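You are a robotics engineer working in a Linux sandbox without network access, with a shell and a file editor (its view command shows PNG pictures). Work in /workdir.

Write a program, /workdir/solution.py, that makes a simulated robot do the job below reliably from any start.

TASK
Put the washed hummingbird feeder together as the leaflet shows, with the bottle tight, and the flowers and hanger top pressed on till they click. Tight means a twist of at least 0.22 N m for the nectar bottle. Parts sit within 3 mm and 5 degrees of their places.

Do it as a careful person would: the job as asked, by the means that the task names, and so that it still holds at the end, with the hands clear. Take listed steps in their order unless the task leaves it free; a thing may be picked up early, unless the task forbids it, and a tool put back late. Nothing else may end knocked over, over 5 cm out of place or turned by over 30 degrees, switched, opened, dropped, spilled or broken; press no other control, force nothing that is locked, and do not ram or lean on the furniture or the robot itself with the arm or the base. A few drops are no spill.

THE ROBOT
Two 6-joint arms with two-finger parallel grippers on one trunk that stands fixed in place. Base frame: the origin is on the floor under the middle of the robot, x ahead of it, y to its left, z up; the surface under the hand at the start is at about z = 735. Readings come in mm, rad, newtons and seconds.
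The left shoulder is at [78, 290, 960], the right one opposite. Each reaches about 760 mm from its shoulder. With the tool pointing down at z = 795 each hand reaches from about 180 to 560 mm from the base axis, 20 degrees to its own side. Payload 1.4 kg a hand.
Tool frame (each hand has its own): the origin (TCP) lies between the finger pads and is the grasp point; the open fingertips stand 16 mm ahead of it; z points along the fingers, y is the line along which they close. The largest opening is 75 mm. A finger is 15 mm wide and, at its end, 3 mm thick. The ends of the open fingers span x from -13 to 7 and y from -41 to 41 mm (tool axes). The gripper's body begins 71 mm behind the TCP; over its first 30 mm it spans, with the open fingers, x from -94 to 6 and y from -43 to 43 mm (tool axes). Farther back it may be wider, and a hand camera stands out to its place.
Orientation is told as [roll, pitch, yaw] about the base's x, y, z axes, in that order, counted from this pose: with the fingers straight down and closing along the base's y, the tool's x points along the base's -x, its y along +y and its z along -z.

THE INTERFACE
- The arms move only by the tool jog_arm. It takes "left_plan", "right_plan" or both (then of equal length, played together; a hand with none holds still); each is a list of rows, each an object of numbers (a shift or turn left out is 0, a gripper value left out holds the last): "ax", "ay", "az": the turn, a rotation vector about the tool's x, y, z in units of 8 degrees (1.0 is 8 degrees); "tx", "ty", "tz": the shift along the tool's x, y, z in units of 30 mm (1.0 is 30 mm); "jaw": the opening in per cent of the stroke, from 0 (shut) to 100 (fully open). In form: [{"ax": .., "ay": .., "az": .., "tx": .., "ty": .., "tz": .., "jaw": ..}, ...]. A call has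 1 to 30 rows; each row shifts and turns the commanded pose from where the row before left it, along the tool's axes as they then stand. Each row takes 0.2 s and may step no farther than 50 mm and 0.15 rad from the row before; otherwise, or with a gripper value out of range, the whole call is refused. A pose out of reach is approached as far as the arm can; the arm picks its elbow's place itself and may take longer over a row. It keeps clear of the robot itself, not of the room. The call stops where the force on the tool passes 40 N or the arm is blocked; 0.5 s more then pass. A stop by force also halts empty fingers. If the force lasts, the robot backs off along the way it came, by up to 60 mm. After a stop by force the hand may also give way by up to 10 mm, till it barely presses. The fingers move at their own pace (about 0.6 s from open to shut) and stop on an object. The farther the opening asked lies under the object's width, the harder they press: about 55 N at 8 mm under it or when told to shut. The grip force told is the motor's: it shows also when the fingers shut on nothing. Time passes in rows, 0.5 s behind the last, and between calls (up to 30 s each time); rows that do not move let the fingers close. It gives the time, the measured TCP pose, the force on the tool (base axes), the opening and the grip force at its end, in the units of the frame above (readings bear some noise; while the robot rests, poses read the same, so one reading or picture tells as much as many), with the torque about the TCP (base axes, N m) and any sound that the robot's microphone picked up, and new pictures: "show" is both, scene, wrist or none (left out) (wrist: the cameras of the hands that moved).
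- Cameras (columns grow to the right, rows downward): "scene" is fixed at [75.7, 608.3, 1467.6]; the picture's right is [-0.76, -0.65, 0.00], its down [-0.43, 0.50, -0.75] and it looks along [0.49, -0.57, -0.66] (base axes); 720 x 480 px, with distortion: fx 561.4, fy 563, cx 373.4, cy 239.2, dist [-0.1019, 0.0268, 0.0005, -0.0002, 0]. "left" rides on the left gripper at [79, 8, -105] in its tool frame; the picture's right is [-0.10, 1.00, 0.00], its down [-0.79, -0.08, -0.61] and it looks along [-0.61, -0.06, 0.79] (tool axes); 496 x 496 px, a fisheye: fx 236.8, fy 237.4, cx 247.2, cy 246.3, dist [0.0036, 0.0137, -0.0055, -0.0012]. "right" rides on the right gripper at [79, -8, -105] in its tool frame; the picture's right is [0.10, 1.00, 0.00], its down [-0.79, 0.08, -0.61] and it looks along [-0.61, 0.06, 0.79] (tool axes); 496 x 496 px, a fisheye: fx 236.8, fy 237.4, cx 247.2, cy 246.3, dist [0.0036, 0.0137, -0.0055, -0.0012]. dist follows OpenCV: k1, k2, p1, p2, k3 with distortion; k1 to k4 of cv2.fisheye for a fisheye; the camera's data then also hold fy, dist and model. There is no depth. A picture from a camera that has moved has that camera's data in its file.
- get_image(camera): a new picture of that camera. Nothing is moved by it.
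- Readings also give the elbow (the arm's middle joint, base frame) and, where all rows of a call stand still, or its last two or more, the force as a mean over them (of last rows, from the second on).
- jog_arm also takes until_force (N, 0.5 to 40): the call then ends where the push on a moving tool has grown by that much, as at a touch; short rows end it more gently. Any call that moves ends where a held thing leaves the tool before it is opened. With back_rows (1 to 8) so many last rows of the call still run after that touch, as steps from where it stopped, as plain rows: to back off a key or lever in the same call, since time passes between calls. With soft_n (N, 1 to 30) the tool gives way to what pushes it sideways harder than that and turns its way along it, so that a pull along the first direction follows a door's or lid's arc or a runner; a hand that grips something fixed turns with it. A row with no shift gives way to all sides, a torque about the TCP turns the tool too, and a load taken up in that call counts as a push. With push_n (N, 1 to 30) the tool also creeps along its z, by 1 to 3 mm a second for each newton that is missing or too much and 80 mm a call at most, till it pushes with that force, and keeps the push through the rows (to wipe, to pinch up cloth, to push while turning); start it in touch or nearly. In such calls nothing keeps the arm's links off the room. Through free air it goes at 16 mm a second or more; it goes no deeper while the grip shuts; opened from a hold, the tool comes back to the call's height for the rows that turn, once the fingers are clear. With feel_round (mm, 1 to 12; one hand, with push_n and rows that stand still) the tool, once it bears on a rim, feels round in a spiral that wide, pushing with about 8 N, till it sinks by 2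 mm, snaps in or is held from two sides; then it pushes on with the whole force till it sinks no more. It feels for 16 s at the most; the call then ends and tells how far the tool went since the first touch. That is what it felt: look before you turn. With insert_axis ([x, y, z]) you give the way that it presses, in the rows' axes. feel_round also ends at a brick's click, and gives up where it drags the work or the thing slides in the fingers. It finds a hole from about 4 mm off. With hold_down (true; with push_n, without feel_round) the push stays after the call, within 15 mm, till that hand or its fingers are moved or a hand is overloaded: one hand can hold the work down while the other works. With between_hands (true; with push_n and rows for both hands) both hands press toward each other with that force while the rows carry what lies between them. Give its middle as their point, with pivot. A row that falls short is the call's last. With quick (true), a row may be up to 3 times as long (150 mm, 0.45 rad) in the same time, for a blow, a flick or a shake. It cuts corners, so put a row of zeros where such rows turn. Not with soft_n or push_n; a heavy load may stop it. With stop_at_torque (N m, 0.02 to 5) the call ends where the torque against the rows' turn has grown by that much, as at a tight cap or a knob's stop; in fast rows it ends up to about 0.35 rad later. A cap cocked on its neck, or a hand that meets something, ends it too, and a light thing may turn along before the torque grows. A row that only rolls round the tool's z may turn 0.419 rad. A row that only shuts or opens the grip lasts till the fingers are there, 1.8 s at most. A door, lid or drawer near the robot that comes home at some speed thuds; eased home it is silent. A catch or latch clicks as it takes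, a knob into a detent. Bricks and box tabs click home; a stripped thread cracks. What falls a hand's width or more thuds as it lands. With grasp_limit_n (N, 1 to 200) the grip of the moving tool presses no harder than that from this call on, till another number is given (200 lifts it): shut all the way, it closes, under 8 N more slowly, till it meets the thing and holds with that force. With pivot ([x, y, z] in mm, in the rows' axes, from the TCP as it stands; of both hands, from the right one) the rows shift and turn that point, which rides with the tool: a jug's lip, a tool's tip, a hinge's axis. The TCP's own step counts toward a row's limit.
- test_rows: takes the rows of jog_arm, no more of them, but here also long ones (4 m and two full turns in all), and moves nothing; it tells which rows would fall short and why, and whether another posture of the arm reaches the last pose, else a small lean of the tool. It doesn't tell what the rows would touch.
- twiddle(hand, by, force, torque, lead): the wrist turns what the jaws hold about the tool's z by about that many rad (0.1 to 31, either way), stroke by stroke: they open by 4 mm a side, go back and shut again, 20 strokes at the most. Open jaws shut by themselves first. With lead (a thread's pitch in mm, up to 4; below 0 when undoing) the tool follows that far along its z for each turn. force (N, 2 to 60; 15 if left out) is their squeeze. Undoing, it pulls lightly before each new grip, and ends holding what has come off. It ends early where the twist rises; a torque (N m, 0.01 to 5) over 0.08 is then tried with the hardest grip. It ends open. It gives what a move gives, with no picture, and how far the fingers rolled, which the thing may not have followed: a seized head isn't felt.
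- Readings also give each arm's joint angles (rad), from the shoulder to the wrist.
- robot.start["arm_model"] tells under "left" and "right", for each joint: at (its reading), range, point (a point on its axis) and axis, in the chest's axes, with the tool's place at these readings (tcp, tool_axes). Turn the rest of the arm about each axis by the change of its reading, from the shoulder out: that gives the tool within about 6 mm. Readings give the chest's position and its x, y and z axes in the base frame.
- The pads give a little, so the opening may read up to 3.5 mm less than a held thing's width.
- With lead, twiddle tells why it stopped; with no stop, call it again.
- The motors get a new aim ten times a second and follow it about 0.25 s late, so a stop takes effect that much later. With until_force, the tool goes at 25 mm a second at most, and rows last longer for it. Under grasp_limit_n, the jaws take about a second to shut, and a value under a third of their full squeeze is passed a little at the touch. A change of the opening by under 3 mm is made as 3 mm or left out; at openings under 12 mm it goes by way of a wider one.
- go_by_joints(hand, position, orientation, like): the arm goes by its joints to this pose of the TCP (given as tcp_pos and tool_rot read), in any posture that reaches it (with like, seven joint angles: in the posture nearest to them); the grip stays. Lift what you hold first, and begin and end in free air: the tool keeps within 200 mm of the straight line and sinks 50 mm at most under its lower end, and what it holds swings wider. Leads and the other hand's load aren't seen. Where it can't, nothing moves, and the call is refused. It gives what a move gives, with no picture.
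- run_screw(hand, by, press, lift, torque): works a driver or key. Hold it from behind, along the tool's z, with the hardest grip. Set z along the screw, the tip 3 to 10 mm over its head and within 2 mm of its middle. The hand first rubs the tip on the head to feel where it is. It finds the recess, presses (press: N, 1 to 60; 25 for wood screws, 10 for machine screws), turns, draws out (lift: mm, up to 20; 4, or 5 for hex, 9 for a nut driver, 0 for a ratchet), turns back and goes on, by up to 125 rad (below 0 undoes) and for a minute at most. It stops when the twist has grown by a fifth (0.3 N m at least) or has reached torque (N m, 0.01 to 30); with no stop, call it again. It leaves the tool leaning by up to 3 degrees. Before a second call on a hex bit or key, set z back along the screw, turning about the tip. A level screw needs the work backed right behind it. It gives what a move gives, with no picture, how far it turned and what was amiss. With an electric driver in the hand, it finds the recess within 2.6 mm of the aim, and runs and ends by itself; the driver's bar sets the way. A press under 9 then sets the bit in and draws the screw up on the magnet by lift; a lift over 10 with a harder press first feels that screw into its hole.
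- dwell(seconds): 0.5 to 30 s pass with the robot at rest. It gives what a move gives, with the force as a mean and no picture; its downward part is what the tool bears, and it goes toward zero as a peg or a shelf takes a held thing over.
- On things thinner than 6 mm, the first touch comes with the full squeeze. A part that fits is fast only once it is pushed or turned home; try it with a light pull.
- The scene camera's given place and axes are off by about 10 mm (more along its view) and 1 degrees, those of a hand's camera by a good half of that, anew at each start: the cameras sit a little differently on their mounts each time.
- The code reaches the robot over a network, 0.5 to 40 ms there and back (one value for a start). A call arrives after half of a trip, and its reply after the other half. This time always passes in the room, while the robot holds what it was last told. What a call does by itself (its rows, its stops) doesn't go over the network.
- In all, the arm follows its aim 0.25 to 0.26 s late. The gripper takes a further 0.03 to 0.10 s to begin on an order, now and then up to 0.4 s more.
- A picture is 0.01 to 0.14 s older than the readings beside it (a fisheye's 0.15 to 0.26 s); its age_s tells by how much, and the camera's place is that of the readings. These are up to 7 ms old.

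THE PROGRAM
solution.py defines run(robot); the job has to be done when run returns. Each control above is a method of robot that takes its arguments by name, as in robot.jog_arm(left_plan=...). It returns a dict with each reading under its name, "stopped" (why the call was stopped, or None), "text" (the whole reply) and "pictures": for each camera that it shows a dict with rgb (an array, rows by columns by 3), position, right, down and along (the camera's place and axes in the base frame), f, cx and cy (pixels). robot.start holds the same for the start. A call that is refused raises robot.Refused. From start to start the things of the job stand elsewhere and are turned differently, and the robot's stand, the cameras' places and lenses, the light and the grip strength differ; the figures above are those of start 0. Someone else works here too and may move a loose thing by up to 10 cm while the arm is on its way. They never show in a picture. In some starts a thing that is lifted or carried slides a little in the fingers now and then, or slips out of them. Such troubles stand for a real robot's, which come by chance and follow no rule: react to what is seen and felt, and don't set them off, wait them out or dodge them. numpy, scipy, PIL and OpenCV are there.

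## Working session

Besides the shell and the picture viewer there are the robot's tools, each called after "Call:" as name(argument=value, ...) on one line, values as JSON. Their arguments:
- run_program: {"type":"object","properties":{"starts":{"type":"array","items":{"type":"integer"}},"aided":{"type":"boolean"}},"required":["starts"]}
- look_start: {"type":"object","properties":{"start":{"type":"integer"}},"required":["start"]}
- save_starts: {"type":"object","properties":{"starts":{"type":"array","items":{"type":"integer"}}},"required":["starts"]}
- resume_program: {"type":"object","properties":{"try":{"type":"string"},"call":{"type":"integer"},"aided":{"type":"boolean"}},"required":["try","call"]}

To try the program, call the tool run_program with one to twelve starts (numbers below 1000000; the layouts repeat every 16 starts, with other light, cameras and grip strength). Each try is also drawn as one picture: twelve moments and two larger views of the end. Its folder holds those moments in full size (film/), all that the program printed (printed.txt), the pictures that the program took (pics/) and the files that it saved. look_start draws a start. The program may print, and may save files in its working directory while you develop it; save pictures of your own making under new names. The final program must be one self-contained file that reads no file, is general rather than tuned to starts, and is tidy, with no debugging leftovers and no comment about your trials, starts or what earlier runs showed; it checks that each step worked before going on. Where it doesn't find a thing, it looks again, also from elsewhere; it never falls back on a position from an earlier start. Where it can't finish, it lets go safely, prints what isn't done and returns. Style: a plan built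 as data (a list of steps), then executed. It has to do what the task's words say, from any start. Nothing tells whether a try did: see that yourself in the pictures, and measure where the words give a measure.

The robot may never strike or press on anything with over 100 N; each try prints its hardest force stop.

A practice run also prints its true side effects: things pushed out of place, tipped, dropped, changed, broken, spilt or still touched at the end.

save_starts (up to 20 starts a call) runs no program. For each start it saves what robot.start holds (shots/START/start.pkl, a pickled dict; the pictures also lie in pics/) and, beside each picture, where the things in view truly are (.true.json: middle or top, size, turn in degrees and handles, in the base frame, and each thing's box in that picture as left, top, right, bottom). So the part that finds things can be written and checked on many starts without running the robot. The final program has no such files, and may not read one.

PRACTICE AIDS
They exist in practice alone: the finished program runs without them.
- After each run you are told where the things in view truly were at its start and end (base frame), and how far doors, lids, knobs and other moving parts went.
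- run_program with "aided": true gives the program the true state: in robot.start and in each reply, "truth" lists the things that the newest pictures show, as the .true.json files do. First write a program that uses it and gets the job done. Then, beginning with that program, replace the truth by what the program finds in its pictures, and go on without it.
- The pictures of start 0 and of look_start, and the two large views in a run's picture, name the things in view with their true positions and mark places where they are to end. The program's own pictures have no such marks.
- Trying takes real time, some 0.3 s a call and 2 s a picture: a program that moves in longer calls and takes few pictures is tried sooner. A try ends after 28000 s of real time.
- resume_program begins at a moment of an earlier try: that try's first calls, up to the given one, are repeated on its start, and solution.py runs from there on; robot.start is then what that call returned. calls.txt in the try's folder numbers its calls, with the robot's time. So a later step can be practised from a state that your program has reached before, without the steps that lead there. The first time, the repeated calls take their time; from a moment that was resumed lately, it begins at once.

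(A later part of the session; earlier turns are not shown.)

```bash
cd /workdir/dev/src; cat g_find.py f_plan.py
```

```text
from e_world import *  # dev
# ---------------------------------------------------------------------------
# Finding the mat and the coloured parts
# ---------------------------------------------------------------------------

# How many there are, their colour, the middle of their thickest piece, how thick a patch of colour they
# make (from its middle to its edge), the tilts at which they rest on flat ground, and the most they lean.
Looks = namedtuple("Looks", "count colour core thick rests leans")
LOOKS = {
    "perch": Looks(6, GREEN, (0, 0, 7.5), (4, 13), (0,), 180),
    "flower": Looks(6, YELLOW, (0, 0, 11), (5, 18), (0, 65, 180), 180),
    "cover": Looks(1, RED, (0, 0, 7), (18, 90), (0,), 35),
    "hanger": Looks(1, RED, (0, 0, 8), (8, 33), (0,), 125),
    "bottle": Looks(1, RED, (0, 0, 7.5), (6, 26), (0, 90), 110),
}
HUES = {GREEN: (75, 175, 0.17, 0.06), YELLOW: (40, 68, 0.25, 0.45), RED: (335, 372, 0.16, 0.25)}  # hues, least saturation and value
SIGHT = 430.0  # parts farther from the camera than this are not judged


def tinted(view, colour):
    first, last, saturation, value = HUES[colour]
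    h, s, v = cv2.split(view.hsv)
    return ((h - first) % 360 < last - first) & (s > saturation) & (v > value)


def find_mat(views, dish):
    """The rectangle that holds most grey and least wood in the views, seen from above."""
    step, cells = 3.0, np.arange(-200, 201)
    points = apply(shift(dish[:3, 3]), np.stack(np.meshgrid(cells * step, cells * step, [0], indexing="ij"), -1).reshape(-1, 3))
    votes = np.zeros((2, len(points)))
    for view in views:
        h, s, v = view.sample(view.hsv, view.project(points).reshape(len(cells), -1, 2)).reshape(-1, 3).T
        weight = view.sees(points) / norm(points - view.pose[:3, 3], axis=1) ** 6
        votes += weight * np.array([(s < 0.25) & (v > 0.3), (s > 0.25) & (abs(h - 30) < 10)])
    grey = ((votes[0] - votes[1]) / (votes.sum(0) + 700.0 ** -6)).reshape(len(cells), -1)
    found = []
    for yaw in np.arange(-15, 15.1, 0.25):
        level = cv2.warpAffine(grey, cv2.getRotationMatrix2D((200, 200), -yaw, 1), grey.shape)
        held = cv2.blur(level, tuple(int(n) for n in MAT_HALF[::-1] // step * 2 + 1))
        at = cells[list(np.unravel_index(held.argmax(), held.shape))] * step
        found.append((held.max(), shift(dish[:3, 3]) @ turn(Z * rad(yaw)) @ shift(*at, 0)))
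    return max(found, key=lambda pair: pair[0])[1]


def screen(view, world, *sought):
    """Lets everything known, but for the parts sought, stand in the way of the view."""
    view.screens[1:] = [(LEAFLET, world.mat, 0)] + [(p.shape, p.pose, 0.5) for p in world.parts if p not in sought]


def paint(view, shape, pose, margin=0):
    """The pixels that a shape's opaque solids cover."""
    mask = np.zeros(view.rgb.shape[:2], np.uint8)
    for solid, colour in zip(shape.solids, shape.colours):
        if colour != CLEAR:
            outline = cv2.convexHull(np.rint(view.project(apply(pose, solid.corners)) * 8).astype(np.int32))
            cv2.fillConvexPoly(mask, outline, 1, shift=3)
    return cv2.dilate(mask, np.ones((2 * margin + 1,) * 2, np.uint8)) > 0


@lru_cache(None)
def grains(kind):
    """Points that fill a part's coloured surface, counted from its core, and the size of a cell that they fill."""
    shape = SHAPES[kind]
    cell = shape.radius / 11
    p = shape.middle + np.mgrid[-15:16, -15:16, -15:16].reshape(3, -1).T * cell * 0.75
    depth = np.min([s.distance(p) for s, colour in zip(shape.solids, shape.colours) if colour != CLEAR], axis=0)
    return p[(depth < -0.1 * cell) & (depth > -cell)] - LOOKS[kind].core, cell


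def overlap(view, gain, kind, cores, R):
    """For each place of the core and orientation, the sum of gain under the part's silhouette, and its area."""
    points, cell = grains(kind)
    pitch = cell * view.focal[0] / norm(cores[0] - view.pose[:3, 3])
    corner, size = view.project(cores[0]) - 32 * pitch, 64
    coarse = view.sample(cv2.GaussianBlur(gain, (0, 0), 0.3 * pitch), corner + pitch * np.mgrid[:size, :size].transpose(2, 1, 0))
    cells = np.clip(np.rint((view.project(apply(frame(R, cores), points)) - corner) / pitch), 0, size - 1).astype(int)
    covered = np.zeros((len(R), size * size), np.float32)
    np.put_along_axis(covered, cells[..., 1] * size + cells[..., 0], 1, 1)
    return covered @ coarse.ravel() * pitch ** 2, covered.sum(1) * pitch ** 2


def guesses(view, gain, kind, pixel, ground):
    """(pose, whether it rests flat) for the ways in which a part whose core shows at the pixel fills the gain."""
    rng = np.random.default_rng(0)
    shape, looks = SHAPES[kind], LOOKS[kind]
    flat = np.concatenate([about(2, rad(np.arange(0, 360, 5))) @ about(0, rad(tilt)) for tilt in looks.rests])
    R = np.concatenate([flat, Rotation.random(600, 0).as_matrix()])
    R = R[R[:, 2, 2] > np.cos(rad(looks.leans))] if looks.leans < 180 else R
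    heights = -(apply(frame(R), shape.corners - looks.core)[..., 2]).min(1)
    cores = view.on_level([pixel], ground + heights[:, None])
    scores = overlap(view, gain, kind, cores, R)[0]
    groups = np.rint(R[:, :, 2]) @ [1, 3, 9] + 30 * (np.arange(len(R)) < len(flat))
    leaders = sorted((np.flatnonzero(groups == g)[scores[groups == g].argmax()] for g in np.unique(groups)), key=lambda k: -scores[k])
    for k in [k for k in leaders if k < len(flat)][:4] + [k for k in leaders if k >= len(flat)][:5]:
        T, rests = frame(R[k], cores[k]), k < len(flat)
        for deg in (10, 5, 2.5):
            moves = rng.normal(size=(50, 6)) * np.r_[[0.4 * deg] * 2, 0, [rad(deg) * (not rests)] * 2, rad(deg)]
            moves[0] = 0
            R_new, at = rot(moves[:, 3:]) @ T[:3, :3], T[:3, 3] + moves[:, :3]
            best = overlap(view, gain, kind, at, R_new)[0].argmax()
            T = frame(R_new[best], at[best])
        yield T @ shift(np.negative(looks.core)), rests


def identify(view, world, kind, pixel, gain, known=None):
    """The part of this kind that best explains the colour at a pixel, or None."""
    shape, core, eye = SHAPES[kind], LOOKS[kind].core, view.pose[:3, 3]
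    place = view.on_level([pixel], MAT_TOP + 8)[0]
    starts = list(guesses(view, gain, kind, pixel, world.ground(place)))
    if known:
        starts.append((known.pose, known.tilt < 2))
    found = []
    for pose, rests in starts:
        spin = 20 * (kind in ROUND)
        cov = spread((3, 3, 6), 0, swing(Z, unit(apply(pose, core) - eye))) + spread(0, (0, 0, spin), pose)
        fit = best_fit([view], shape, pose, cov + spread(0, (0.7, 0.7, 5) if rests else 250 / (shape.radius + 10)), 3)
        total, area = overlap(view, gain, kind, apply(fit.pose, core)[None], fit.pose[None, :3, :3])
        found.append((fit, (fit.score - 0.25) * fit.count, total[0], area[0], rests))
    edges, colour = (max(1, *(f[k] for f in found)) for k in (1, 2))
    fit, _, total, area, _ = max(found, key=lambda f: f[1] / edges + f[0].score + 1.5 * f[2] / colour + 0.12 * f[4])
    log("    guess", kind, place, [(round(angle(f[0].pose[:3, 2], Z)), int(100 * f[0].score), int(100 * f[1] / edges), int(100 * f[2] / colour)) for f in found], total / area, fit.count)  # dev
    if fit.score > 0.35 and total > 0.1 * area:
        return Part(kind, fit.pose, fit.score + 0.2 * total / area - norm(place - eye) / 600)


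def bedded(world, part, eye):
    """The part's pose, slid along the line of sight until it rests on what is under it."""
    slides = np.arange(-14, 14.1, 0.5)
    poses = shift(slides[:, None] * unit(part.middle - eye)) @ part.pose
    room = world.room(poses, part_skin(part.kind), [part], most=8)
    return poses[np.argmin(abs(room) + 0.05 * abs(slides))]


def take_stock(world, view, held=None, recheck=()):
    """Brings the loose parts in the view up to date: forgets those that are gone, adds those that are new."""
    eye = view.pose[:3, 3]
    pixels = np.indices(view.rgb.shape[:2]).transpose(1, 2, 0)[..., ::-1]
    blocked = paint(view, *view.screens[0][:2], 3) | ~view.inside(pixels)
    masks = {colour: tinted(view, colour) for colour in HUES}
    for part in world.loose():
        screen(view, world, part)
        core = apply(part.pose, [LOOKS[part.kind].core])
        in_view = view.sees(apply(part.pose, grains(part.kind)[0] + LOOKS[part.kind].core)).mean() > 0.7
        if in_view and part not in (held, *recheck) and norm(core - eye) < SIGHT:
            near = cv2.dilate(masks[LOOKS[part.kind].colour].astype(np.uint8), np.ones((int(3000 / norm(core - eye)),) * 2))
            if near[paint(view, part.shape, part.pose) & ~blocked].mean() < 0.4:
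                log("  gone", part.kind, part.middle)  # dev
                world.forget(part)
    for colour, mask in masks.items():
        kinds = [kind for kind, looks in LOOKS.items() if looks.colour == colour]
        free = cv2.morphologyEx(mask.astype(np.uint8), cv2.MORPH_CLOSE, np.ones((3, 3), np.uint8)) > 0
        outlines = cv2.findContours(free.astype(np.uint8), cv2.RETR_EXTERNAL, cv2.CHAIN_APPROX_NONE)[0]
        free = cv2.drawContours(free.astype(np.uint8), outlines, -1, 1, -1) > 0
        settled = [p for p in world.parts if p not in recheck]
        unknown = blocked.copy()
        for part in settled:
            if part.kind in kinds and (eye - part.middle) @ view.pose[:3, 2] < 0:
                unknown |= paint(view, part.shape, part.pose, 5)
        free &= ~unknown
        others = np.any([m for c, m in masks.items() if c != colour], axis=0)
        for _ in range(14):
            depth = cv2.distanceTransform(free.astype(np.uint8), cv2.DIST_L2, 5)
            pixel = np.unravel_index(cv2.GaussianBlur(depth, (0, 0), 1.5).argmax(), depth.shape)[::-1]
            thick = depth[pixel[::-1]]
            if thick < 3:
                break
            place = view.on_level([pixel], MAT_TOP + 8)
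            gain = np.where(free, 1, np.where(unknown | others, -0.1, -1)).astype(np.float32)
            size = thick * norm(place - eye) / view.focal[0]
            on_table = (abs(apply(inv(world.mat), place)[0, :2] + (40, 0)) < (330, 560)).all()
            screen(view, world, *world.parts)
            part = None
            if on_table and norm(place - eye) < SIGHT and view.sees(place)[0]:
                screen(view, world, *recheck)
                known = min((p for p in recheck if p.kind in kinds), key=lambda p: norm(p.middle - place), default=None)
                known = known if known and norm(known.middle - place) < known.shape.radius + 15 else None
                parts = [identify(view, world, kind, pixel, gain, known if known and known.kind == kind else None)
                         for kind in kinds if LOOKS[kind].thick[0] < size < LOOKS[kind].thick[1]]
                part = max(filter(None, parts), key=lambda p: p.merit, default=None)
            if part:
                unknown |= paint(view, part.shape, part.pose, 3)
                note(world, part, eye)
            free &= ~unknown & (norm(pixels - pixel, axis=-1) > 1.5 * thick)


def note(world, seen, eye):
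    """Files a sighting under the part that it must be; the better sighting counts."""
    same = sorted(world.loose(seen.kind), key=lambda p: norm(p.middle - seen.middle))
    if same and norm(same[0].middle - seen.middle) < 0.9 * seen.shape.radius:
        part = same[0]
    elif sum(p.kind == seen.kind for p in world.parts) < LOOKS[seen.kind].count:
        part = Part(seen.kind, seen.pose, -np.inf)
        world.parts.append(part)
    elif same:
        part = min(same, key=lambda p: p.merit)
    else:
        return
    log("  seen", seen.kind, seen.middle, seen.tilt, seen.merit, "was", part.merit)  # dev
    if seen.merit > part.merit:
        part.pose, part.seen, part.merit = seen.pose, seen.pose, seen.merit
        part.pose = bedded(world, part, eye)
from g_find import *  # dev
# ---------------------------------------------------------------------------
# Choosing grips and ways
# ---------------------------------------------------------------------------

# Where a part can be pinched: the middle, the width, the closing axis (None: any level one),
# how far the fingertips may pass the middle, and the cost of that pinch.
Pinch = namedtuple("Pinch", "middle width axis depths cost")
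PINCHES = {
    "dish": [Pinch(42 * Z, 21.8, None, (10, 14), 0)],
    "perch": [Pinch(8.5 * Z, 15.9, Y, (2, 3.5, 5), 0), Pinch(10.5 * Z, 15.9, X, (1.5, 3), 1.5), Pinch(7.5 * Z, 15, Z, (2, 5), 1),
              Pinch((29.1, 0, 3.4), 37.4, Y, (1.5,), 4), Pinch((29.1, 12, 3.4), 6.8, X, (1.5,), 5), Pinch((29.1, -12, 3.4), 6.8, X, (1.5,), 5)],
    "cover": [Pinch(17 * Z, 38, None, (1, 2.5, 4), 0)],
    "flower": [Pinch(14 * Z, 28.3, None, (3, 5, 7), 0), Pinch(5 * Z, 18, None, (1.5, 3, 4.5), 0.5)],
    "bottle": [Pinch(98 * Z, 55, None, (10, 16), 0), Pinch(72 * Z, 55, None, (10, 16), 0.3)],
    "hanger": [Pinch(4.5 * Z, 55, None, (0, 1, 2.5), 0)],
}
# How a part can be let go on flat ground: axis and angle of its tilt, the tilt that it falls to, the cost.
DROPS = {
    "perch": [(Y, 0, 0, 0), (Y, -20, 0, 1), (Y, 20, 0, 1), (X, -20, 0, 1), (X, 20, 0, 1), (Y, -90, -90, 1), (Y, -110, -90, 2)],
    "cover": [(Y, 0, 0, 0)],
    "flower": [(Y, 0, 0, 0), (Y, 65, 65, 0.5), (Y, 90, 65, 1), (Y, 98, 65, 1.5), (Y, 105, 65, 3)],
    "bottle": [(Y, 0, 0, 1), (Y, 90, 90, 1)],
    "hanger": [(Y, 0, 0, 0), (Y, 30, 0, 1), (Y, 55, 0, 2)],
}
Grips = namedtuple("Grips", "poses widths costs")
Leg = namedtuple("Leg", "cost arm pick put width goal")  # tool poses; goal is None where the part is set down on the way
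SLACK = 14  # how much wider than a part the fingers open
LIFT = 30.0
REGRIP = 3.0  # the cost of setting a part down on the way
SITE_RADIUS = 122.0
TURNS = {**FOLD, "dish": 1}  # like positions that are as good as each other


@lru_cache(None)
def grips(kind):
    """Tool poses in the part's frame, but for those that its symmetry repeats."""
    rows = []
    for pinch in PINCHES[kind]:
        axes = about(2, rad(np.arange(0, 360 / TURNS[kind], 15))) @ Y if pinch.axis is None else [pinch.axis, -pinch.axis]
        for y, depth in itertools.product(axes, pinch.depths):
            z = -Z if abs(y[2]) < 0.5 else X
            R = np.c_[np.cross(y, z), y, z] @ about(1, rad(np.arange(0, 360, 5)))
            poses = frame(R, pinch.middle - R @ [1 - 0.5 * depth, 0, TIP - depth])
            room = SHAPES[kind].distance(apply(poses, hand_skin(int(pinch.width) + 5))).min(1)
            cost = pinch.cost + 0.6 * (1 - depth / max(pinch.depths))
            rows += [(T, pinch.width, cost) for T in poses[room > 1]]
    return Grips(*map(np.array, zip(*rows)))


def spins(kind, pose):
    """The poses that look like this one; for a round part, one of them has its y axis level."""
    first = np.arctan2(pose[2, 1], pose[2, 0]) if kind in ROUND else 0
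    return pose @ frame(about(2, first + 2 * np.pi * np.arange(TURNS[kind]) / TURNS[kind]))


def strain(arm, poses):
    """What it costs the arm to be near its limits; infinite beyond them."""
    q = inverse(shift(-arm.root - arm.flaws[12:]) @ poses) - arm.flaws[:6]
    free = leeway(q)
    cost = 12 * np.maximum(0.3 - free, 0) + 3 * np.maximum(1.0 - q[..., 2], 0) ** 2 + 0.3 * q[..., 4] ** 2 + 0.05 * q[..., 5] ** 2
    return np.where(free > 0.05, cost, np.inf)


def crowding(room):
    """What it costs the hand to have so little room; infinite where it has none."""
    return np.where(room > 1.2, 0.3 * np.maximum(4 - room, 0) + 0.04 * np.maximum(12 - room, 0), np.inf)


def backed(poses, by=LIFT):
    """Where a hand comes from to reach these poses."""
    return shift(by * unit(Z - poses[..., :3, 2])) @ poses


def rough_effort(arm, kind, poses, ground, hover=None):
    """For each pose of a part on bare ground and each grip, the arm's strain and the hand's height over the ground.

    With hover, the hand comes straight down from that height."""
    options = grips(kind)
    heights = np.einsum("ni,gij->ngj", poses[:, 2], options.poses)
    room = np.zeros(heights.shape[:2])
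    for width in np.unique(options.widths):
        points, g = hand_skin(int(width + SLACK)), options.widths == width
        room[:, g] = (heights[:, g, :3] @ points[ConvexHull(points).vertices].T).min(-1) + heights[:, g, 3] - np.reshape(ground, (-1, 1))
    n, g = np.nonzero(room > 1.2)
    tools, cost = poses[n] @ options.poses[g], np.full(room.shape, np.inf)
    cost[n, g] = strain(arm, tools) + 0.3 * strain(arm, backed(tools) if hover is None else shift(Z * hover) @ tools)
    return cost, room


def effort(world, arm, kind, poses, ignore, hover=None):
    """What it costs to have the hand on a part amid everything else, for each of its poses and each grip."""
    options, cost = grips(kind), rough_effort(arm, kind, poses, TABLE_TOP, hover)[0]
    for back, slack, weight in ((0, SLACK, 1), (0, 3, 0), (12, SLACK, 0)):
        for width in np.unique(options.widths):
            pairs = np.argwhere((cost < np.inf) & (options.widths == width))
            for first in range(0, len(pairs), 200):
                n, g = pairs[first:first + 200].T
                room = world.room(backed(poses[n] @ options.poses[g], back), hand_skin(int(width + slack)), ignore, most=12)
                cost[n, g] += crowding(room if weight else np.where(room > 1.2, 12, 0))
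    return cost


def free_spots(world, part):
    """Places to set a part down: between the arms, and near and far for each of them."""
    p = np.mgrid[300:640:10, -440:441:10, :1].reshape(3, -1).T.astype(float)
    p[:, 2] = world.ground(p)
    room = np.minimum(abs(world.off_mat(p)) + 12, norm(p - world.site[:3, 3], axis=1) - SITE_RADIUS + 25)
    for other in world.parts:
        if other is not part:
            room = np.minimum(room, norm((p - other.middle)[:, :2], axis=1) - other.shape.radius)
    room -= part.shape.radius
    wishes = [(320, 0), (330, 240), (330, -240), (500, 270), (500, -270)]
    costs = [norm(p[:, :2] - wish, axis=1) + 3 * np.maximum(45 - room, 0) + 1e4 * (room < 15) for wish in wishes]
    return np.unique([p[cost.argmin()] for cost in costs if cost.min() < 1e4], axis=0)


def stops(world, part):
    """Ways to set a part down: its pose when let go, the cost, which rest it comes to, and whether that is the same."""
    kind, rows = part.kind, []
    for spot, (axis, tilt, rest, cost), yaw in itertools.product(free_spots(world, part), DROPS[kind], range(0, 360, 15)):
        for spin in (0, 180) if kind in ROUND and tilt else (0,):
            R = about(2, rad(yaw)) @ rot(axis * rad(tilt)) @ about(2, rad(spin))
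            at = np.r_[-(R @ part.shape.middle)[:2], -(part.shape.corners @ R[2]).min()]
            rows.append((frame(R, spot + at), cost, (*spot, rest, yaw * (rest != 0 or kind not in ROUND)), tilt == rest))
    poses, costs, rests, stays = map(np.array, zip(*rows))
    return poses, costs, np.unique(rests, axis=0, return_inverse=True)[1].ravel(), stays


def plan_leg(world, arms, part, goals=(), hover=LIFT, shake=0.0):
    """The first move on the cheapest way of a part to one of the goals; with no goals, to any free spot.

    shake varies the costs, so that another try takes another grip."""
    kind, options = part.kind, grips(part.kind)
    own = options.costs + shake * np.random.default_rng(int(1000 * shake)).random(len(options.costs))
    sources = spins(kind, part.pose)
    ends = np.array([pose for goal in goals for pose in spins(kind, goal)]).reshape(-1, 4, 4)
    picks = {arm: effort(world, arm, kind, sources, [part]) + own for arm in arms}
    if min(cost.min() for cost in picks.values()) == np.inf:
        return None
    puts = {arm: effort(world, arm, kind, ends, world.carried(part), hover) + 0.035 * np.degrees(np.arccos(-options.poses[:, 2, 2])) for arm in arms}
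    exact = {arm: np.ones(len(ends), bool) for arm in arms}

    def cheapest():
        while True:
            totals = np.array([picks[arm].min(0) + puts[arm].min(0, initial=np.inf) for arm in arms])
            a, g = np.unravel_index(totals.argmin(), totals.shape)
            if totals[a, g] == np.inf:
                return None
            arm = arms[a]
            n = puts[arm][:, g].argmin()
            if exact[arm][n]:
                goal = n // TURNS[kind] if n < len(goals) * TURNS[kind] else None
                return Leg(totals[a, g], arm, sources[picks[arm][:, g].argmin()] @ options.poses[g], ends[n] @ options.poses[g], options.widths[g], goal)
            puts[arm][n], exact[arm][n] = effort(world, arm, kind, ends[n:n + 1], [part])[0] + costs[n - len(ends)], True

    leg = cheapest()
    if kind not in DROPS or (leg and leg.cost < 1.5 * REGRIP):
        return leg
    poses, costs, rests, stays = stops(world, part)
    there = {}
    for arm in arms:
        cost, room = rough_effort(arm, kind, poses, world.ground(poses[:, :3, 3]))
        there[arm] = cost + crowding(room)
    onward = np.full(rests.max() + 1, np.inf)  # the cost from each rest on
    for _ in range(3):
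        for arm in arms:
            finish = np.vstack([puts[arm], there[arm] + (costs + onward[rests])[:, None]]).min(0)
            np.minimum.at(onward, rests[stays], REGRIP + (there[arm][stays] + own + finish).min(1))
    costs = costs + (onward[rests] if len(goals) else 0)
    ends = np.concatenate([ends, poses])
    for arm in arms:
        puts[arm], exact[arm] = np.vstack([puts[arm], there[arm] + costs[:, None]]), np.r_[exact[arm], np.zeros(len(poses), bool)]
    return cheapest()


def resting_place(world, arm):
    """The best pose in which to set the held part down, with the grip as it is."""
    part = arm.held
    if part is world.dish:
        poses = world.site @ frame(about(2, rad(np.arange(0, 360, 15))))
        costs = np.zeros(len(poses))
    else:
        poses, costs = stops(world, part)[:2]
        poses, costs = np.concatenate([spins(part.kind, pose) for pose in poses]), np.repeat(costs, TURNS[part.kind])
    tools = poses @ inv(arm.in_hand)
    costs = costs + strain(arm, tools) + strain(arm, shift(Z * 20) @ tools)
    for k in np.argsort(costs)[:3000]:
        if costs[k] < np.inf and world.room(tools[k:k + 1], hand_skin(round(arm.width + SLACK)), world.feeder + [part])[0] > 1:
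            return poses[k]
    raise Mishap(f"there is no place for the {part.kind}")


def route(world, arm, goal):
    """Joint angles that take the hand, and what it holds, to the goal clear of everything."""
    start, end = arm.pose, arm.joints(goal)
    points, carried = hand_skin(round(arm.width)), []
    if arm.held:
        carried = world.carried(arm.held)
        points = np.vstack([points, *(apply(arm.in_hand @ inv(arm.held.pose) @ part.pose, part_skin(part.kind)) for part in carried)])
    ends = world.room(np.array([start, goal]), points, carried)
    best, most = None, -np.inf
    for rise, pull in ((0, 0), (30, 0), (30, 20), (70, 10), (70, 50), (130, 30), (130, 90), (190, 120)):
        above = [arm.joints(shift(Z * rise + pull * unit((arm.root - T[:3, 3]) * [1, 1, 0])) @ T) for T in (start, goal)]
        first, last = (q if leeway(q) > 0.03 and room < 24 else None for q, room in zip(above, ends))
        corners = [q for q in (arm.q, first, last, end) if q is not None]
        path = np.vstack([sweep(a, b, 18 if b is first or a is last else 30) for a, b in zip(corners, corners[1:])])
        poses = arm.tool(np.vstack([(np.vstack([arm.q, path[:-1]]) + path) / 2, path]))
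        far = [norm(gap(T, poses) * [1, 1, 1, 100, 100, 100], axis=1) for T in (start, goal)]
        need = np.minimum(np.minimum(ends[0] + 0.25 * far[0], ends[1] + 0.25 * far[1]) - 3, 22)
        spare = (world.room(poses, points, carried) - need).min()
        if spare > most:
            best, most = path, spare
        if spare > 0:
            break
    if most < -12 or leeway(end) < 0:
        raise Mishap("there is no clear way")
    return best


def home(arm):
    return frame(DOWN, (240, 450 * arm.side, 975))


def is_home(arm):
    return norm(gap(arm.pose, home(arm))[:3]) < 40


def go(world, arm, goal):
    """Takes the hand to the goal, with the other one out of the way."""
    for other in world.arms:
        if other is not arm and not is_home(other):
            other.travel(route(world, other, home(other)))
    arm.travel(route(world, arm, goal))
```

```bash
cd /workdir/dev/src; cat h_start.py i_look.py k_job.py
```

```text
from f_plan import *  # dev
# ---------------------------------------------------------------------------
# Getting to know the arms: each looks at the dish from many postures
# ---------------------------------------------------------------------------


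def find_mount(arm, picture):
    """Corrects the camera's place on the hand by where it sees the open fingers."""
    lever = np.eye(6)
    lever[:3, 3:] = np.cross(np.eye(3), arm.mount[:3, 3])
    fit = best_fit([View(picture, arm.mount)], make_hand(round(arm.width)), np.eye(4), lever @ spread(5, 0.5) @ lever.T, 8)
    if fit.score > 0.5:
        arm.mount = inv(fit.pose) @ arm.mount
    log("mount", arm.name, fit.score, gap(np.eye(4), fit.pose))  # dev


def search_dish(view, doubt):
    """The dish's pose, sought all over the middle of the table; doubt is the camera's error in degrees."""
    starts = [shift(x, y, MAT_TOP) @ turn(Z * rad(yaw)) for x in range(410, 720, 70) for y in range(-280, 281, 70) for yaw in (0, 30)]
    fit = max((fit_shape([view], SHAPES["dish"], T, spread((25, 25, 6 * doubt), (doubt, doubt, 10))) for T in starts), key=lambda f: f.score)
    log("search", fit.score, fit.count, fit.pose[:3, 3])  # dev
    if fit.score > 0.33 and fit.count > 100:
        return frame(about(2, heading(fit.pose)), (*fit.pose[:2, 3], MAT_TOP))


def find_dish(robot, world):
    picture = robot.get_image(camera="scene")["pictures"]["scene"]
    dish = search_dish(View(picture, camera_pose(picture)), 0.8)
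    for y, arm in itertools.product((150, 0, 250), world.arms):
        if dish is None:
            go(world, arm, frame(upright(rad(-25 * arm.side), rad(35)), (430, y * arm.side, 970)))
            dish = search_dish(arm.look(), 3)
    if dish is None:
        raise Mishap("the dish was not found")
    world.dish.pose, world.mat = dish, shift(dish[:3, 3] - 50 * X)


def vantages(world, arm, count):
    """Tool poses from which the camera sees the dish, as unlike in the joints as can be, the most ordinary first."""
    low = max(world.floor, MAT_TOP) + 40
    place = world.rng.uniform((270, -170, low), (620, 430, low + 130), (40000, 3)) * (1, arm.side, 1)
    azimuth, lean, roll = world.rng.uniform((-0.7, -0.2, -np.pi), (0.7, 1, np.pi), (len(place), 3)).T
    T = frame(upright(azimuth + np.arctan2(*(place - arm.root).T[1::-1]), lean, roll), place)
    eye = T @ arm.mount
    seen = apply(inv(eye), [world.dish.middle])[:, 0]
    good = (abs(unit(seen)[:, 0]) < 0.45) & (abs(unit(seen)[:, 1] + 0.45) < 0.17) & (seen[:, 2] > 150)
    good &= (unit(eye[:, :3, 3] - world.dish.middle)[:, 2] > 0.5) & (leeway(arm.joints(T)) > 0.15)
    T = T[good][np.argsort(np.maximum(norm(seen[good], axis=1), 340), kind="stable")[:500]]
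    T = T[world.room(T, hand_skin(75)) > 20]
    q = arm.joints(T) * [2.5, 2, 2, 1.5, 1.5, 0.7]
    chosen = [np.argmin(norm(q - np.median(q, 0), axis=1))] if len(T) else []
    while 0 < len(chosen) < count:
        chosen.append(np.argmax(norm(q[:, None] - q[chosen], axis=2).min(1)))
    order = chosen[:1]
    while left := [k for k in chosen if k not in order]:
        order.append(min(left, key=lambda k: norm(q[k] - q[order[-1]])))
    return T[order]


def solve_flaws(arm, mount, rounds):
    """Sets the arm's flaws so that all sightings (joint angles, dish from the camera) of each round agree.

    The first round's dish fixes the frame; a later one may lie a little off. Gives its pose and the worst misfit."""
    q, seen, number = map(np.array, zip(*[(*sighting, k) for k, (_, sightings) in enumerate(rounds) for sighting in sightings]))
    noise = np.repeat([1, rad(0.3)], 3) * np.maximum(norm(seen[:, :3, 3], axis=1, keepdims=True) / 300, 1)

    def unpack(x):
        moves = np.r_[0, 0, 0, x[21:]].reshape(-1, 3) @ np.diag([6, 6, 0, 0, 0, rad(2)])[[0, 1, 5]]
        dishes = np.array([nudge(dish, move) for (dish, _), move in zip(rounds, moves)])
        return USUAL_FLAWS + x[:15] * FLAW_SPREAD, nudge(np.eye(4), x[15:21] * np.repeat([0.7, rad(0.3)], 3)) @ mount, dishes

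    def misfit(x):
        flaws, camera, dishes = unpack(x)
        return np.r_[(gap(dishes[number], arm.tool(q, flaws) @ camera @ seen) / noise).ravel(), x]

    result = least_squares(misfit, np.zeros(18 + 3 * len(rounds)), loss="soft_l1")
    arm.flaws, arm.mount, dishes = unpack(result.x)
    S["res"] = result.fun[:6 * len(q)].reshape(-1, 6)  # dev
    return dishes[-1], abs(result.fun[:6 * len(q)]).max()


def calibrate(world, arm):
    """Adds a round of sightings of the dish, where it now stands, to what is known of the arm."""
    before = arm.flaws, arm.mount
    dish = frame(about(2, heading(world.dish.pose)), (*world.dish.pose[:2, 3], MAT_TOP))
    sightings, found, worst = [], dish, 0
    arm.jaws(WIDEST)
    for pose in vantages(world, arm, 8):
        with suppress(Mishap):
            go(world, arm, pose)
        view = arm.look()
        screen(view, world, world.dish)
        doubt = (spread(20, 4), 30) if len(sightings) < 3 and not arm.rounds else (spread(8, 2), 10)
        fit = best_fit([view], SHAPES["dish"], found, *doubt)
        log("  sighting", fit.score, fit.count, gap(found, fit.pose), round(norm(view.pose[:3, 3] - dish[:3, 3])))  # dev
        if fit.score > 0.4 and fit.count > 200:
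            sightings.append((arm.q, inv(view.pose) @ fit.pose))
            found, worst = solve_flaws(arm, before[1], arm.rounds + [(dish, sightings)])
    log("flaws", arm.name, len(sightings), worst, str(S["res"].std(0)), str(np.degrees(arm.flaws[:6])), arm.flaws[12:], gap(dish, found))  # dev
    if len(sightings) < 5 or worst > 7:
        arm.flaws, arm.mount = before
        raise Mishap(f"the {arm.name} hand's sightings of the dish do not agree")
    arm.rounds.append((dish, sightings))
    world.put(world.dish, found)
from h_start import *  # dev
# ---------------------------------------------------------------------------
# Looking: over the table, at one part, at what a hand holds, at the feeder
# ---------------------------------------------------------------------------

# Hand places for a look over the table: x, y to the arm's side, azimuth to that side, lean.
LOOKOUTS = [(330, 400, 10, 15), (520, 400, 10, 35), (510, 110, -20, 35), (330, 110, -25, 15)]


def lookouts(arm, middle, rng=None):
    for place in LOOKOUTS:
        x, y, azimuth, lean = place + (rng.uniform(-1, 1, 4) * (40, 90, 30, 8) if rng else np.zeros(4))
        pose = frame(upright(rad(azimuth * arm.side), rad(lean)), (x, middle + y * arm.side, UNSEEN + 40))
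        while leeway(arm.joints(pose)) < 0.08 and pose[0, 3] > 250:
            pose = shift(10 * unit((arm.root - pose[:3, 3]) * [1, 1, 0])) @ pose
        yield pose


def survey(world):
    """Finds the mat and the parts, with both hands' cameras from above."""
    views, dish = [], world.dish.pose
    grey = apply(dish, np.mgrid[-120:121:8, -120:121:8, :1].reshape(3, -1).T)
    for arm in world.arms[::-1]:
        own = []
        for pose in lookouts(arm, dish[1, 3]):
            with suppress(Mishap):
                go(world, arm, pose)
            own.append(arm.look())
        colours = [view.sample(view.rgb, view.project(grey[view.sees(grey)])[None])[0] for view in own if view.sees(grey).any()]
        arm.white = np.median(np.vstack(colours), axis=0)
        for view in own:
            view.balance(arm.white)
        views += own
    world.mat = find_mat(views, dish)
    for view in views:
        take_stock(world, view, recheck=world.loose())
    seek(world, LOOKS)
    world.floor = TABLE_TOP
    log("mat", world.mat[:3, 3], np.degrees(heading(world.mat)), missing(world))  # dev


def missing(world):
    return [kind for kind, looks in LOOKS.items() if sum(part.kind == kind for part in world.parts) < looks.count]


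def seek(world, kinds):
    """Looks from new places, beginning near where a part was last missed, until no part of these kinds is missing."""
    places = [(arm, pose) for arm in world.arms for pose in lookouts(arm, world.mat[1, 3], world.rng)]
    near = world.missed
    while places and set(kinds) & set(missing(world)):
        arm, pose = places.pop(int(np.argmin([norm((pose[:3, 3] - near)[:2]) for _, pose in places])))
        if world.room(pose[None], hand_skin(75))[0] > 20:
            arm.jaws(WIDEST)
            go(world, arm, pose)
            take_stock(world, arm.look())


def look_at(world, arm, part):
    """Sees a loose part afresh, and what lies round it; tells whether it is still there."""
    part.merit, view = -np.inf, arm.look()
    take_stock(world, view, recheck=[part])
    if part.merit == -np.inf:
        screen(view, world, part)
        fit = best_fit([view], part.shape, part.pose, spread(6, 4) + spread(0, (0, 0, 20 * (part.kind in ROUND)), part.pose), 12)
        log("  by edges", part.kind, fit.score, fit.count, gap(part.pose, fit.pose))  # dev
        if fit.score > 0.42 and fit.count > 60:
            note(world, Part(part.kind, fit.pose, fit.score - 0.3), view.pose[:3, 3])
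        else:
            world.forget(part)
    return part in world.parts


def sight_line(view, part):
    """Axes whose z runs from the camera to the part."""
    return swing(Z, unit(part.middle - view.pose[:3, 3]))


def follow_part(world, view, part, axes):
    """Brings a part's pose up to date. One view hardly tells its distance, so that is kept unless it has plainly slid."""
    screen(view, world, part)
    spin = spread(0, (0, 0, 12 * (part.kind in ROUND)), part.pose)
    near = best_fit([view], part.shape, part.pose, spread((1.5, 1.5, 0.15), 2, sight_line(view, part)) + spin, 3)
    far = best_fit([view], part.shape, part.pose, spread((4, 1, 4), (2, 10, 2), axes) + 4 * spin, 5)
    fit = far if far.score > near.score + 0.1 else near
    log("    follow", part.kind, near.score, far.score, near.count, gap(part.pose, fit.pose))  # dev
    if fit.score < 0.25:
        raise Mishap(f"the {part.kind} is not where it should be")
    part.pose = fit.pose


def see_held(world, arm, view):
    arm.held.pose = arm.pose @ arm.in_hand
    follow_part(world, view, arm.held, arm.pose)
    arm.in_hand = inv(arm.pose) @ arm.held.pose


def see_feeder(world, view, base, spun=False):
    """Brings the feeder's pose up to date, and that of one of its parts with the most care."""
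    screen(view, world, *world.feeder)
    whole = Shape.joined([(part.shape, inv(base.pose) @ part.pose) for part in world.feeder])
    fit = best_fit([view], whole, base.pose, spread(3, (0.7, 0.7, 15 if spun else 2)), 8 if spun else 4)
    if fit.score < 0.4:
        starts = [shift(x, y, 0) @ base.pose @ turn(Z * rad(yaw))
                  for x, y in itertools.product((-70, -35, 0, 35, 70), repeat=2) for yaw in (0, 25, -25)]
        fit = max([fit] + [fit_shape([view], whole, T, spread((15, 15, 3), (1, 1, 10))) for T in starts], key=lambda f: f.score)
    log("    feeder", fit.score, fit.count, gap(base.pose, fit.pose))  # dev
    if fit.score < 0.3:
        raise Mishap("the feeder is not where it should be")
    world.put(base, fit.pose)
    if len(world.feeder) > 1:
        screen(view, world, base)
        fine = fit_shape([view], base.shape, base.pose, spread(0.5, (0.2, 0.2, 0.5)), search=False)
        log("    fine", fine.score, fine.count, gap(base.pose, fine.pose))  # dev
        if fine.score > 0.4:
            world.put(base, fine.pose)
from j_hands import *  # dev
# ---------------------------------------------------------------------------
# The job
# ---------------------------------------------------------------------------


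def burdens(world, part):
    """The loose parts that lie over a part."""
    raised = apply(shift(np.outer((8, 16, 24, 32), Z)) @ part.pose, part_skin(part.kind)).reshape(-1, 3)
    return [other for other in world.loose() if other is not part and other.shape.distance(apply(inv(other.pose), raised)).min() < 1.5]


def move(world, part, goals=(), seats=(), hover=LIFT, first=True):
    """Takes a part one leg on its way, or else what lies over it; tells whether there was a way."""
    if first and any(move(world, other, first=False) for other in burdens(world, part)):
        return True
    leg = plan_leg(world, world.arms, part, goals, hover, world.shake)
    if leg:
        log("leg", part.kind, part.middle, part.tilt, leg.arm.name, leg.cost, leg.goal, leg.put[:3, 3], angle(leg.pick[:3, 2], -Z), angle(leg.put[:3, 2], -Z))  # dev
        pose = leg.put @ inv(leg.pick) @ part.pose
        take(world, leg, part)
        if seats and leg.goal is not None:
            fit_on(world, leg.arm, seats[leg.goal], pose)
        else:
            set_down(world, leg.arm, pose)
    return bool(leg)


def in_the_way(world, place):
    """The loose parts that the feeder needs the room of, if it stands at the place."""
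    return [part for part in world.loose() if norm((apply(part.pose, part.shape.corners) - place)[:, :2], axis=1).min() < SITE_RADIUS]


def choose_site(world):
    """A place between the arms, at the mat's near edge, with few parts in the way."""
    sites = [world.mat @ shift(72 - MAT_HALF[0], y, 0) for y in np.arange(-200, 201, 5)]
    middle = np.mean([arm.root + arm.flaws[12:] for arm in world.arms], axis=0)
    return min(sites, key=lambda T: len(in_the_way(world, T[:3, 3])) + ((T[1, 3] - middle[1]) / 45) ** 2)


def handy_pegs(world, dish):
    """The free pegs that point toward the robot, if the dish had this pose."""
    return [k for k in world.free_seats("perch") if (dish @ turn(Z * k * np.pi / 3))[0, 0] < -0.4]


def dish_is_ready(world):
    there = norm(gap(world.dish.pose, world.site)[:3]) < 30
    return not world.free_seats("perch") or (there and handy_pegs(world, world.dish.pose))


def set_dish(world):
    """Stands the dish at the site, with free pegs toward the robot."""
    for part in in_the_way(world, world.site[:3, 3]):
        if move(world, part):
            return
    goals = [world.site @ turn(Z * rad(30 + 60 * k)) for k in range(6)]
    most = max(len(handy_pegs(world, goal)) for goal in goals)
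    if not move(world, world.dish, [goal for goal in goals if len(handy_pegs(world, goal)) == most]):
        raise Mishap("the dish cannot be taken")


def install(world, kind):
    """Brings one part of the kind onto the feeder, or nearer to that."""
    if not world.loose(kind):
        seek(world, [kind])
    for part in in_the_way(world, world.dish.pose[:3, 3]):
        if part.kind != kind and move(world, part):
            return
    numbers = handy_pegs(world, world.dish.pose) if kind == "perch" else world.free_seats(kind)
    seats = [(kind, number) for number in numbers]
    for part in sorted(world.loose(kind), key=lambda part: norm(part.middle - world.dish.middle)):
        if move(world, part, [world.seat(*seat) for seat in seats], seats, JOINTS[kind].ledge + 24):
            return
    raise Mishap(f"no {kind} can be taken")


def recover(world):
    """Has both hands empty and clear of the parts."""
    for arm in world.arms:
        if arm.held and arm.width > 5:
            lift(arm, 40)
            set_down(world, arm, resting_place(world, arm))
        elif arm.held or world.room(arm.pose[None], hand_skin(round(arm.width)))[0] < 8:
            world.forget(arm.held)
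            let_go(world, arm)


def get_to_know(world):
    """Calibrates the arms on the dish where it first stands, and takes stock of the table."""
    for arm in world.arms:
        arm.rounds = []
        go(world, arm, home(arm))
    find_dish(world.arms[0].robot, world)
    for arm in world.arms:
        calibrate(world, arm)
    survey(world)
    world.site = choose_site(world)


def fine_tune(world):
    """Calibrates an arm again, in the low postures in which it is to work."""
    calibrate(world, min((arm for arm in world.arms if len(arm.rounds) < 2), key=is_home))


Step = namedtuple("Step", "name done act tries")


def fitting(name, kind, tries):
    return Step(name, lambda world: not world.free_seats(kind), lambda world: install(world, kind), tries)


PLAN = [
    Step("find the parts", lambda world: world.floor == TABLE_TOP, get_to_know, 4),
    Step("set the dish ready", dish_is_ready, set_dish, 20),
    Step("tune the arms to the work", lambda world: all(len(arm.rounds) > 1 for arm in world.arms), fine_tune, 6),
    fitting("put the six perches on their pegs", "perch", 40),
    fitting("put the cover on the dish", "cover", 12),
    fitting("click the six flowers onto the cover", "flower", 50),
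    fitting("set the bottle on the post", "bottle", 15),
    Step("screw the bottle tight", lambda world: world.tight, tighten, 30),
    fitting("click the hanger top onto the bottle", "hanger", 15),
]


def execute(world):
    """Always works on the first step that is not done, until none is left or one has used up its tries."""
    left = {step.name: step.tries for step in PLAN}
    while step := next((step for step in PLAN if not step.done(world)), None):
        if not left[step.name]:
            break
        left[step.name] -= 1
        checkpoint(world, step.name)  # dev
        try:
            recover(world)
            step.act(world)
            world.shake = 0.0
        except Mishap as mishap:
            print(f"{step.name}: {mishap}")
            log("MISHAP", mishap)  # dev
            world.shake += 0.4


def run(robot):
    world = World([Arm(robot, name) for name in ("left", "right")])
    for arm in world.arms:
        find_mount(arm, robot.start["pictures"][arm.name])
    execute(world)
    for arm in world.arms:
        go(world, arm, home(arm))
    for step in PLAN:
        if not step.done(world):
            print("Not done:", step.name)
```

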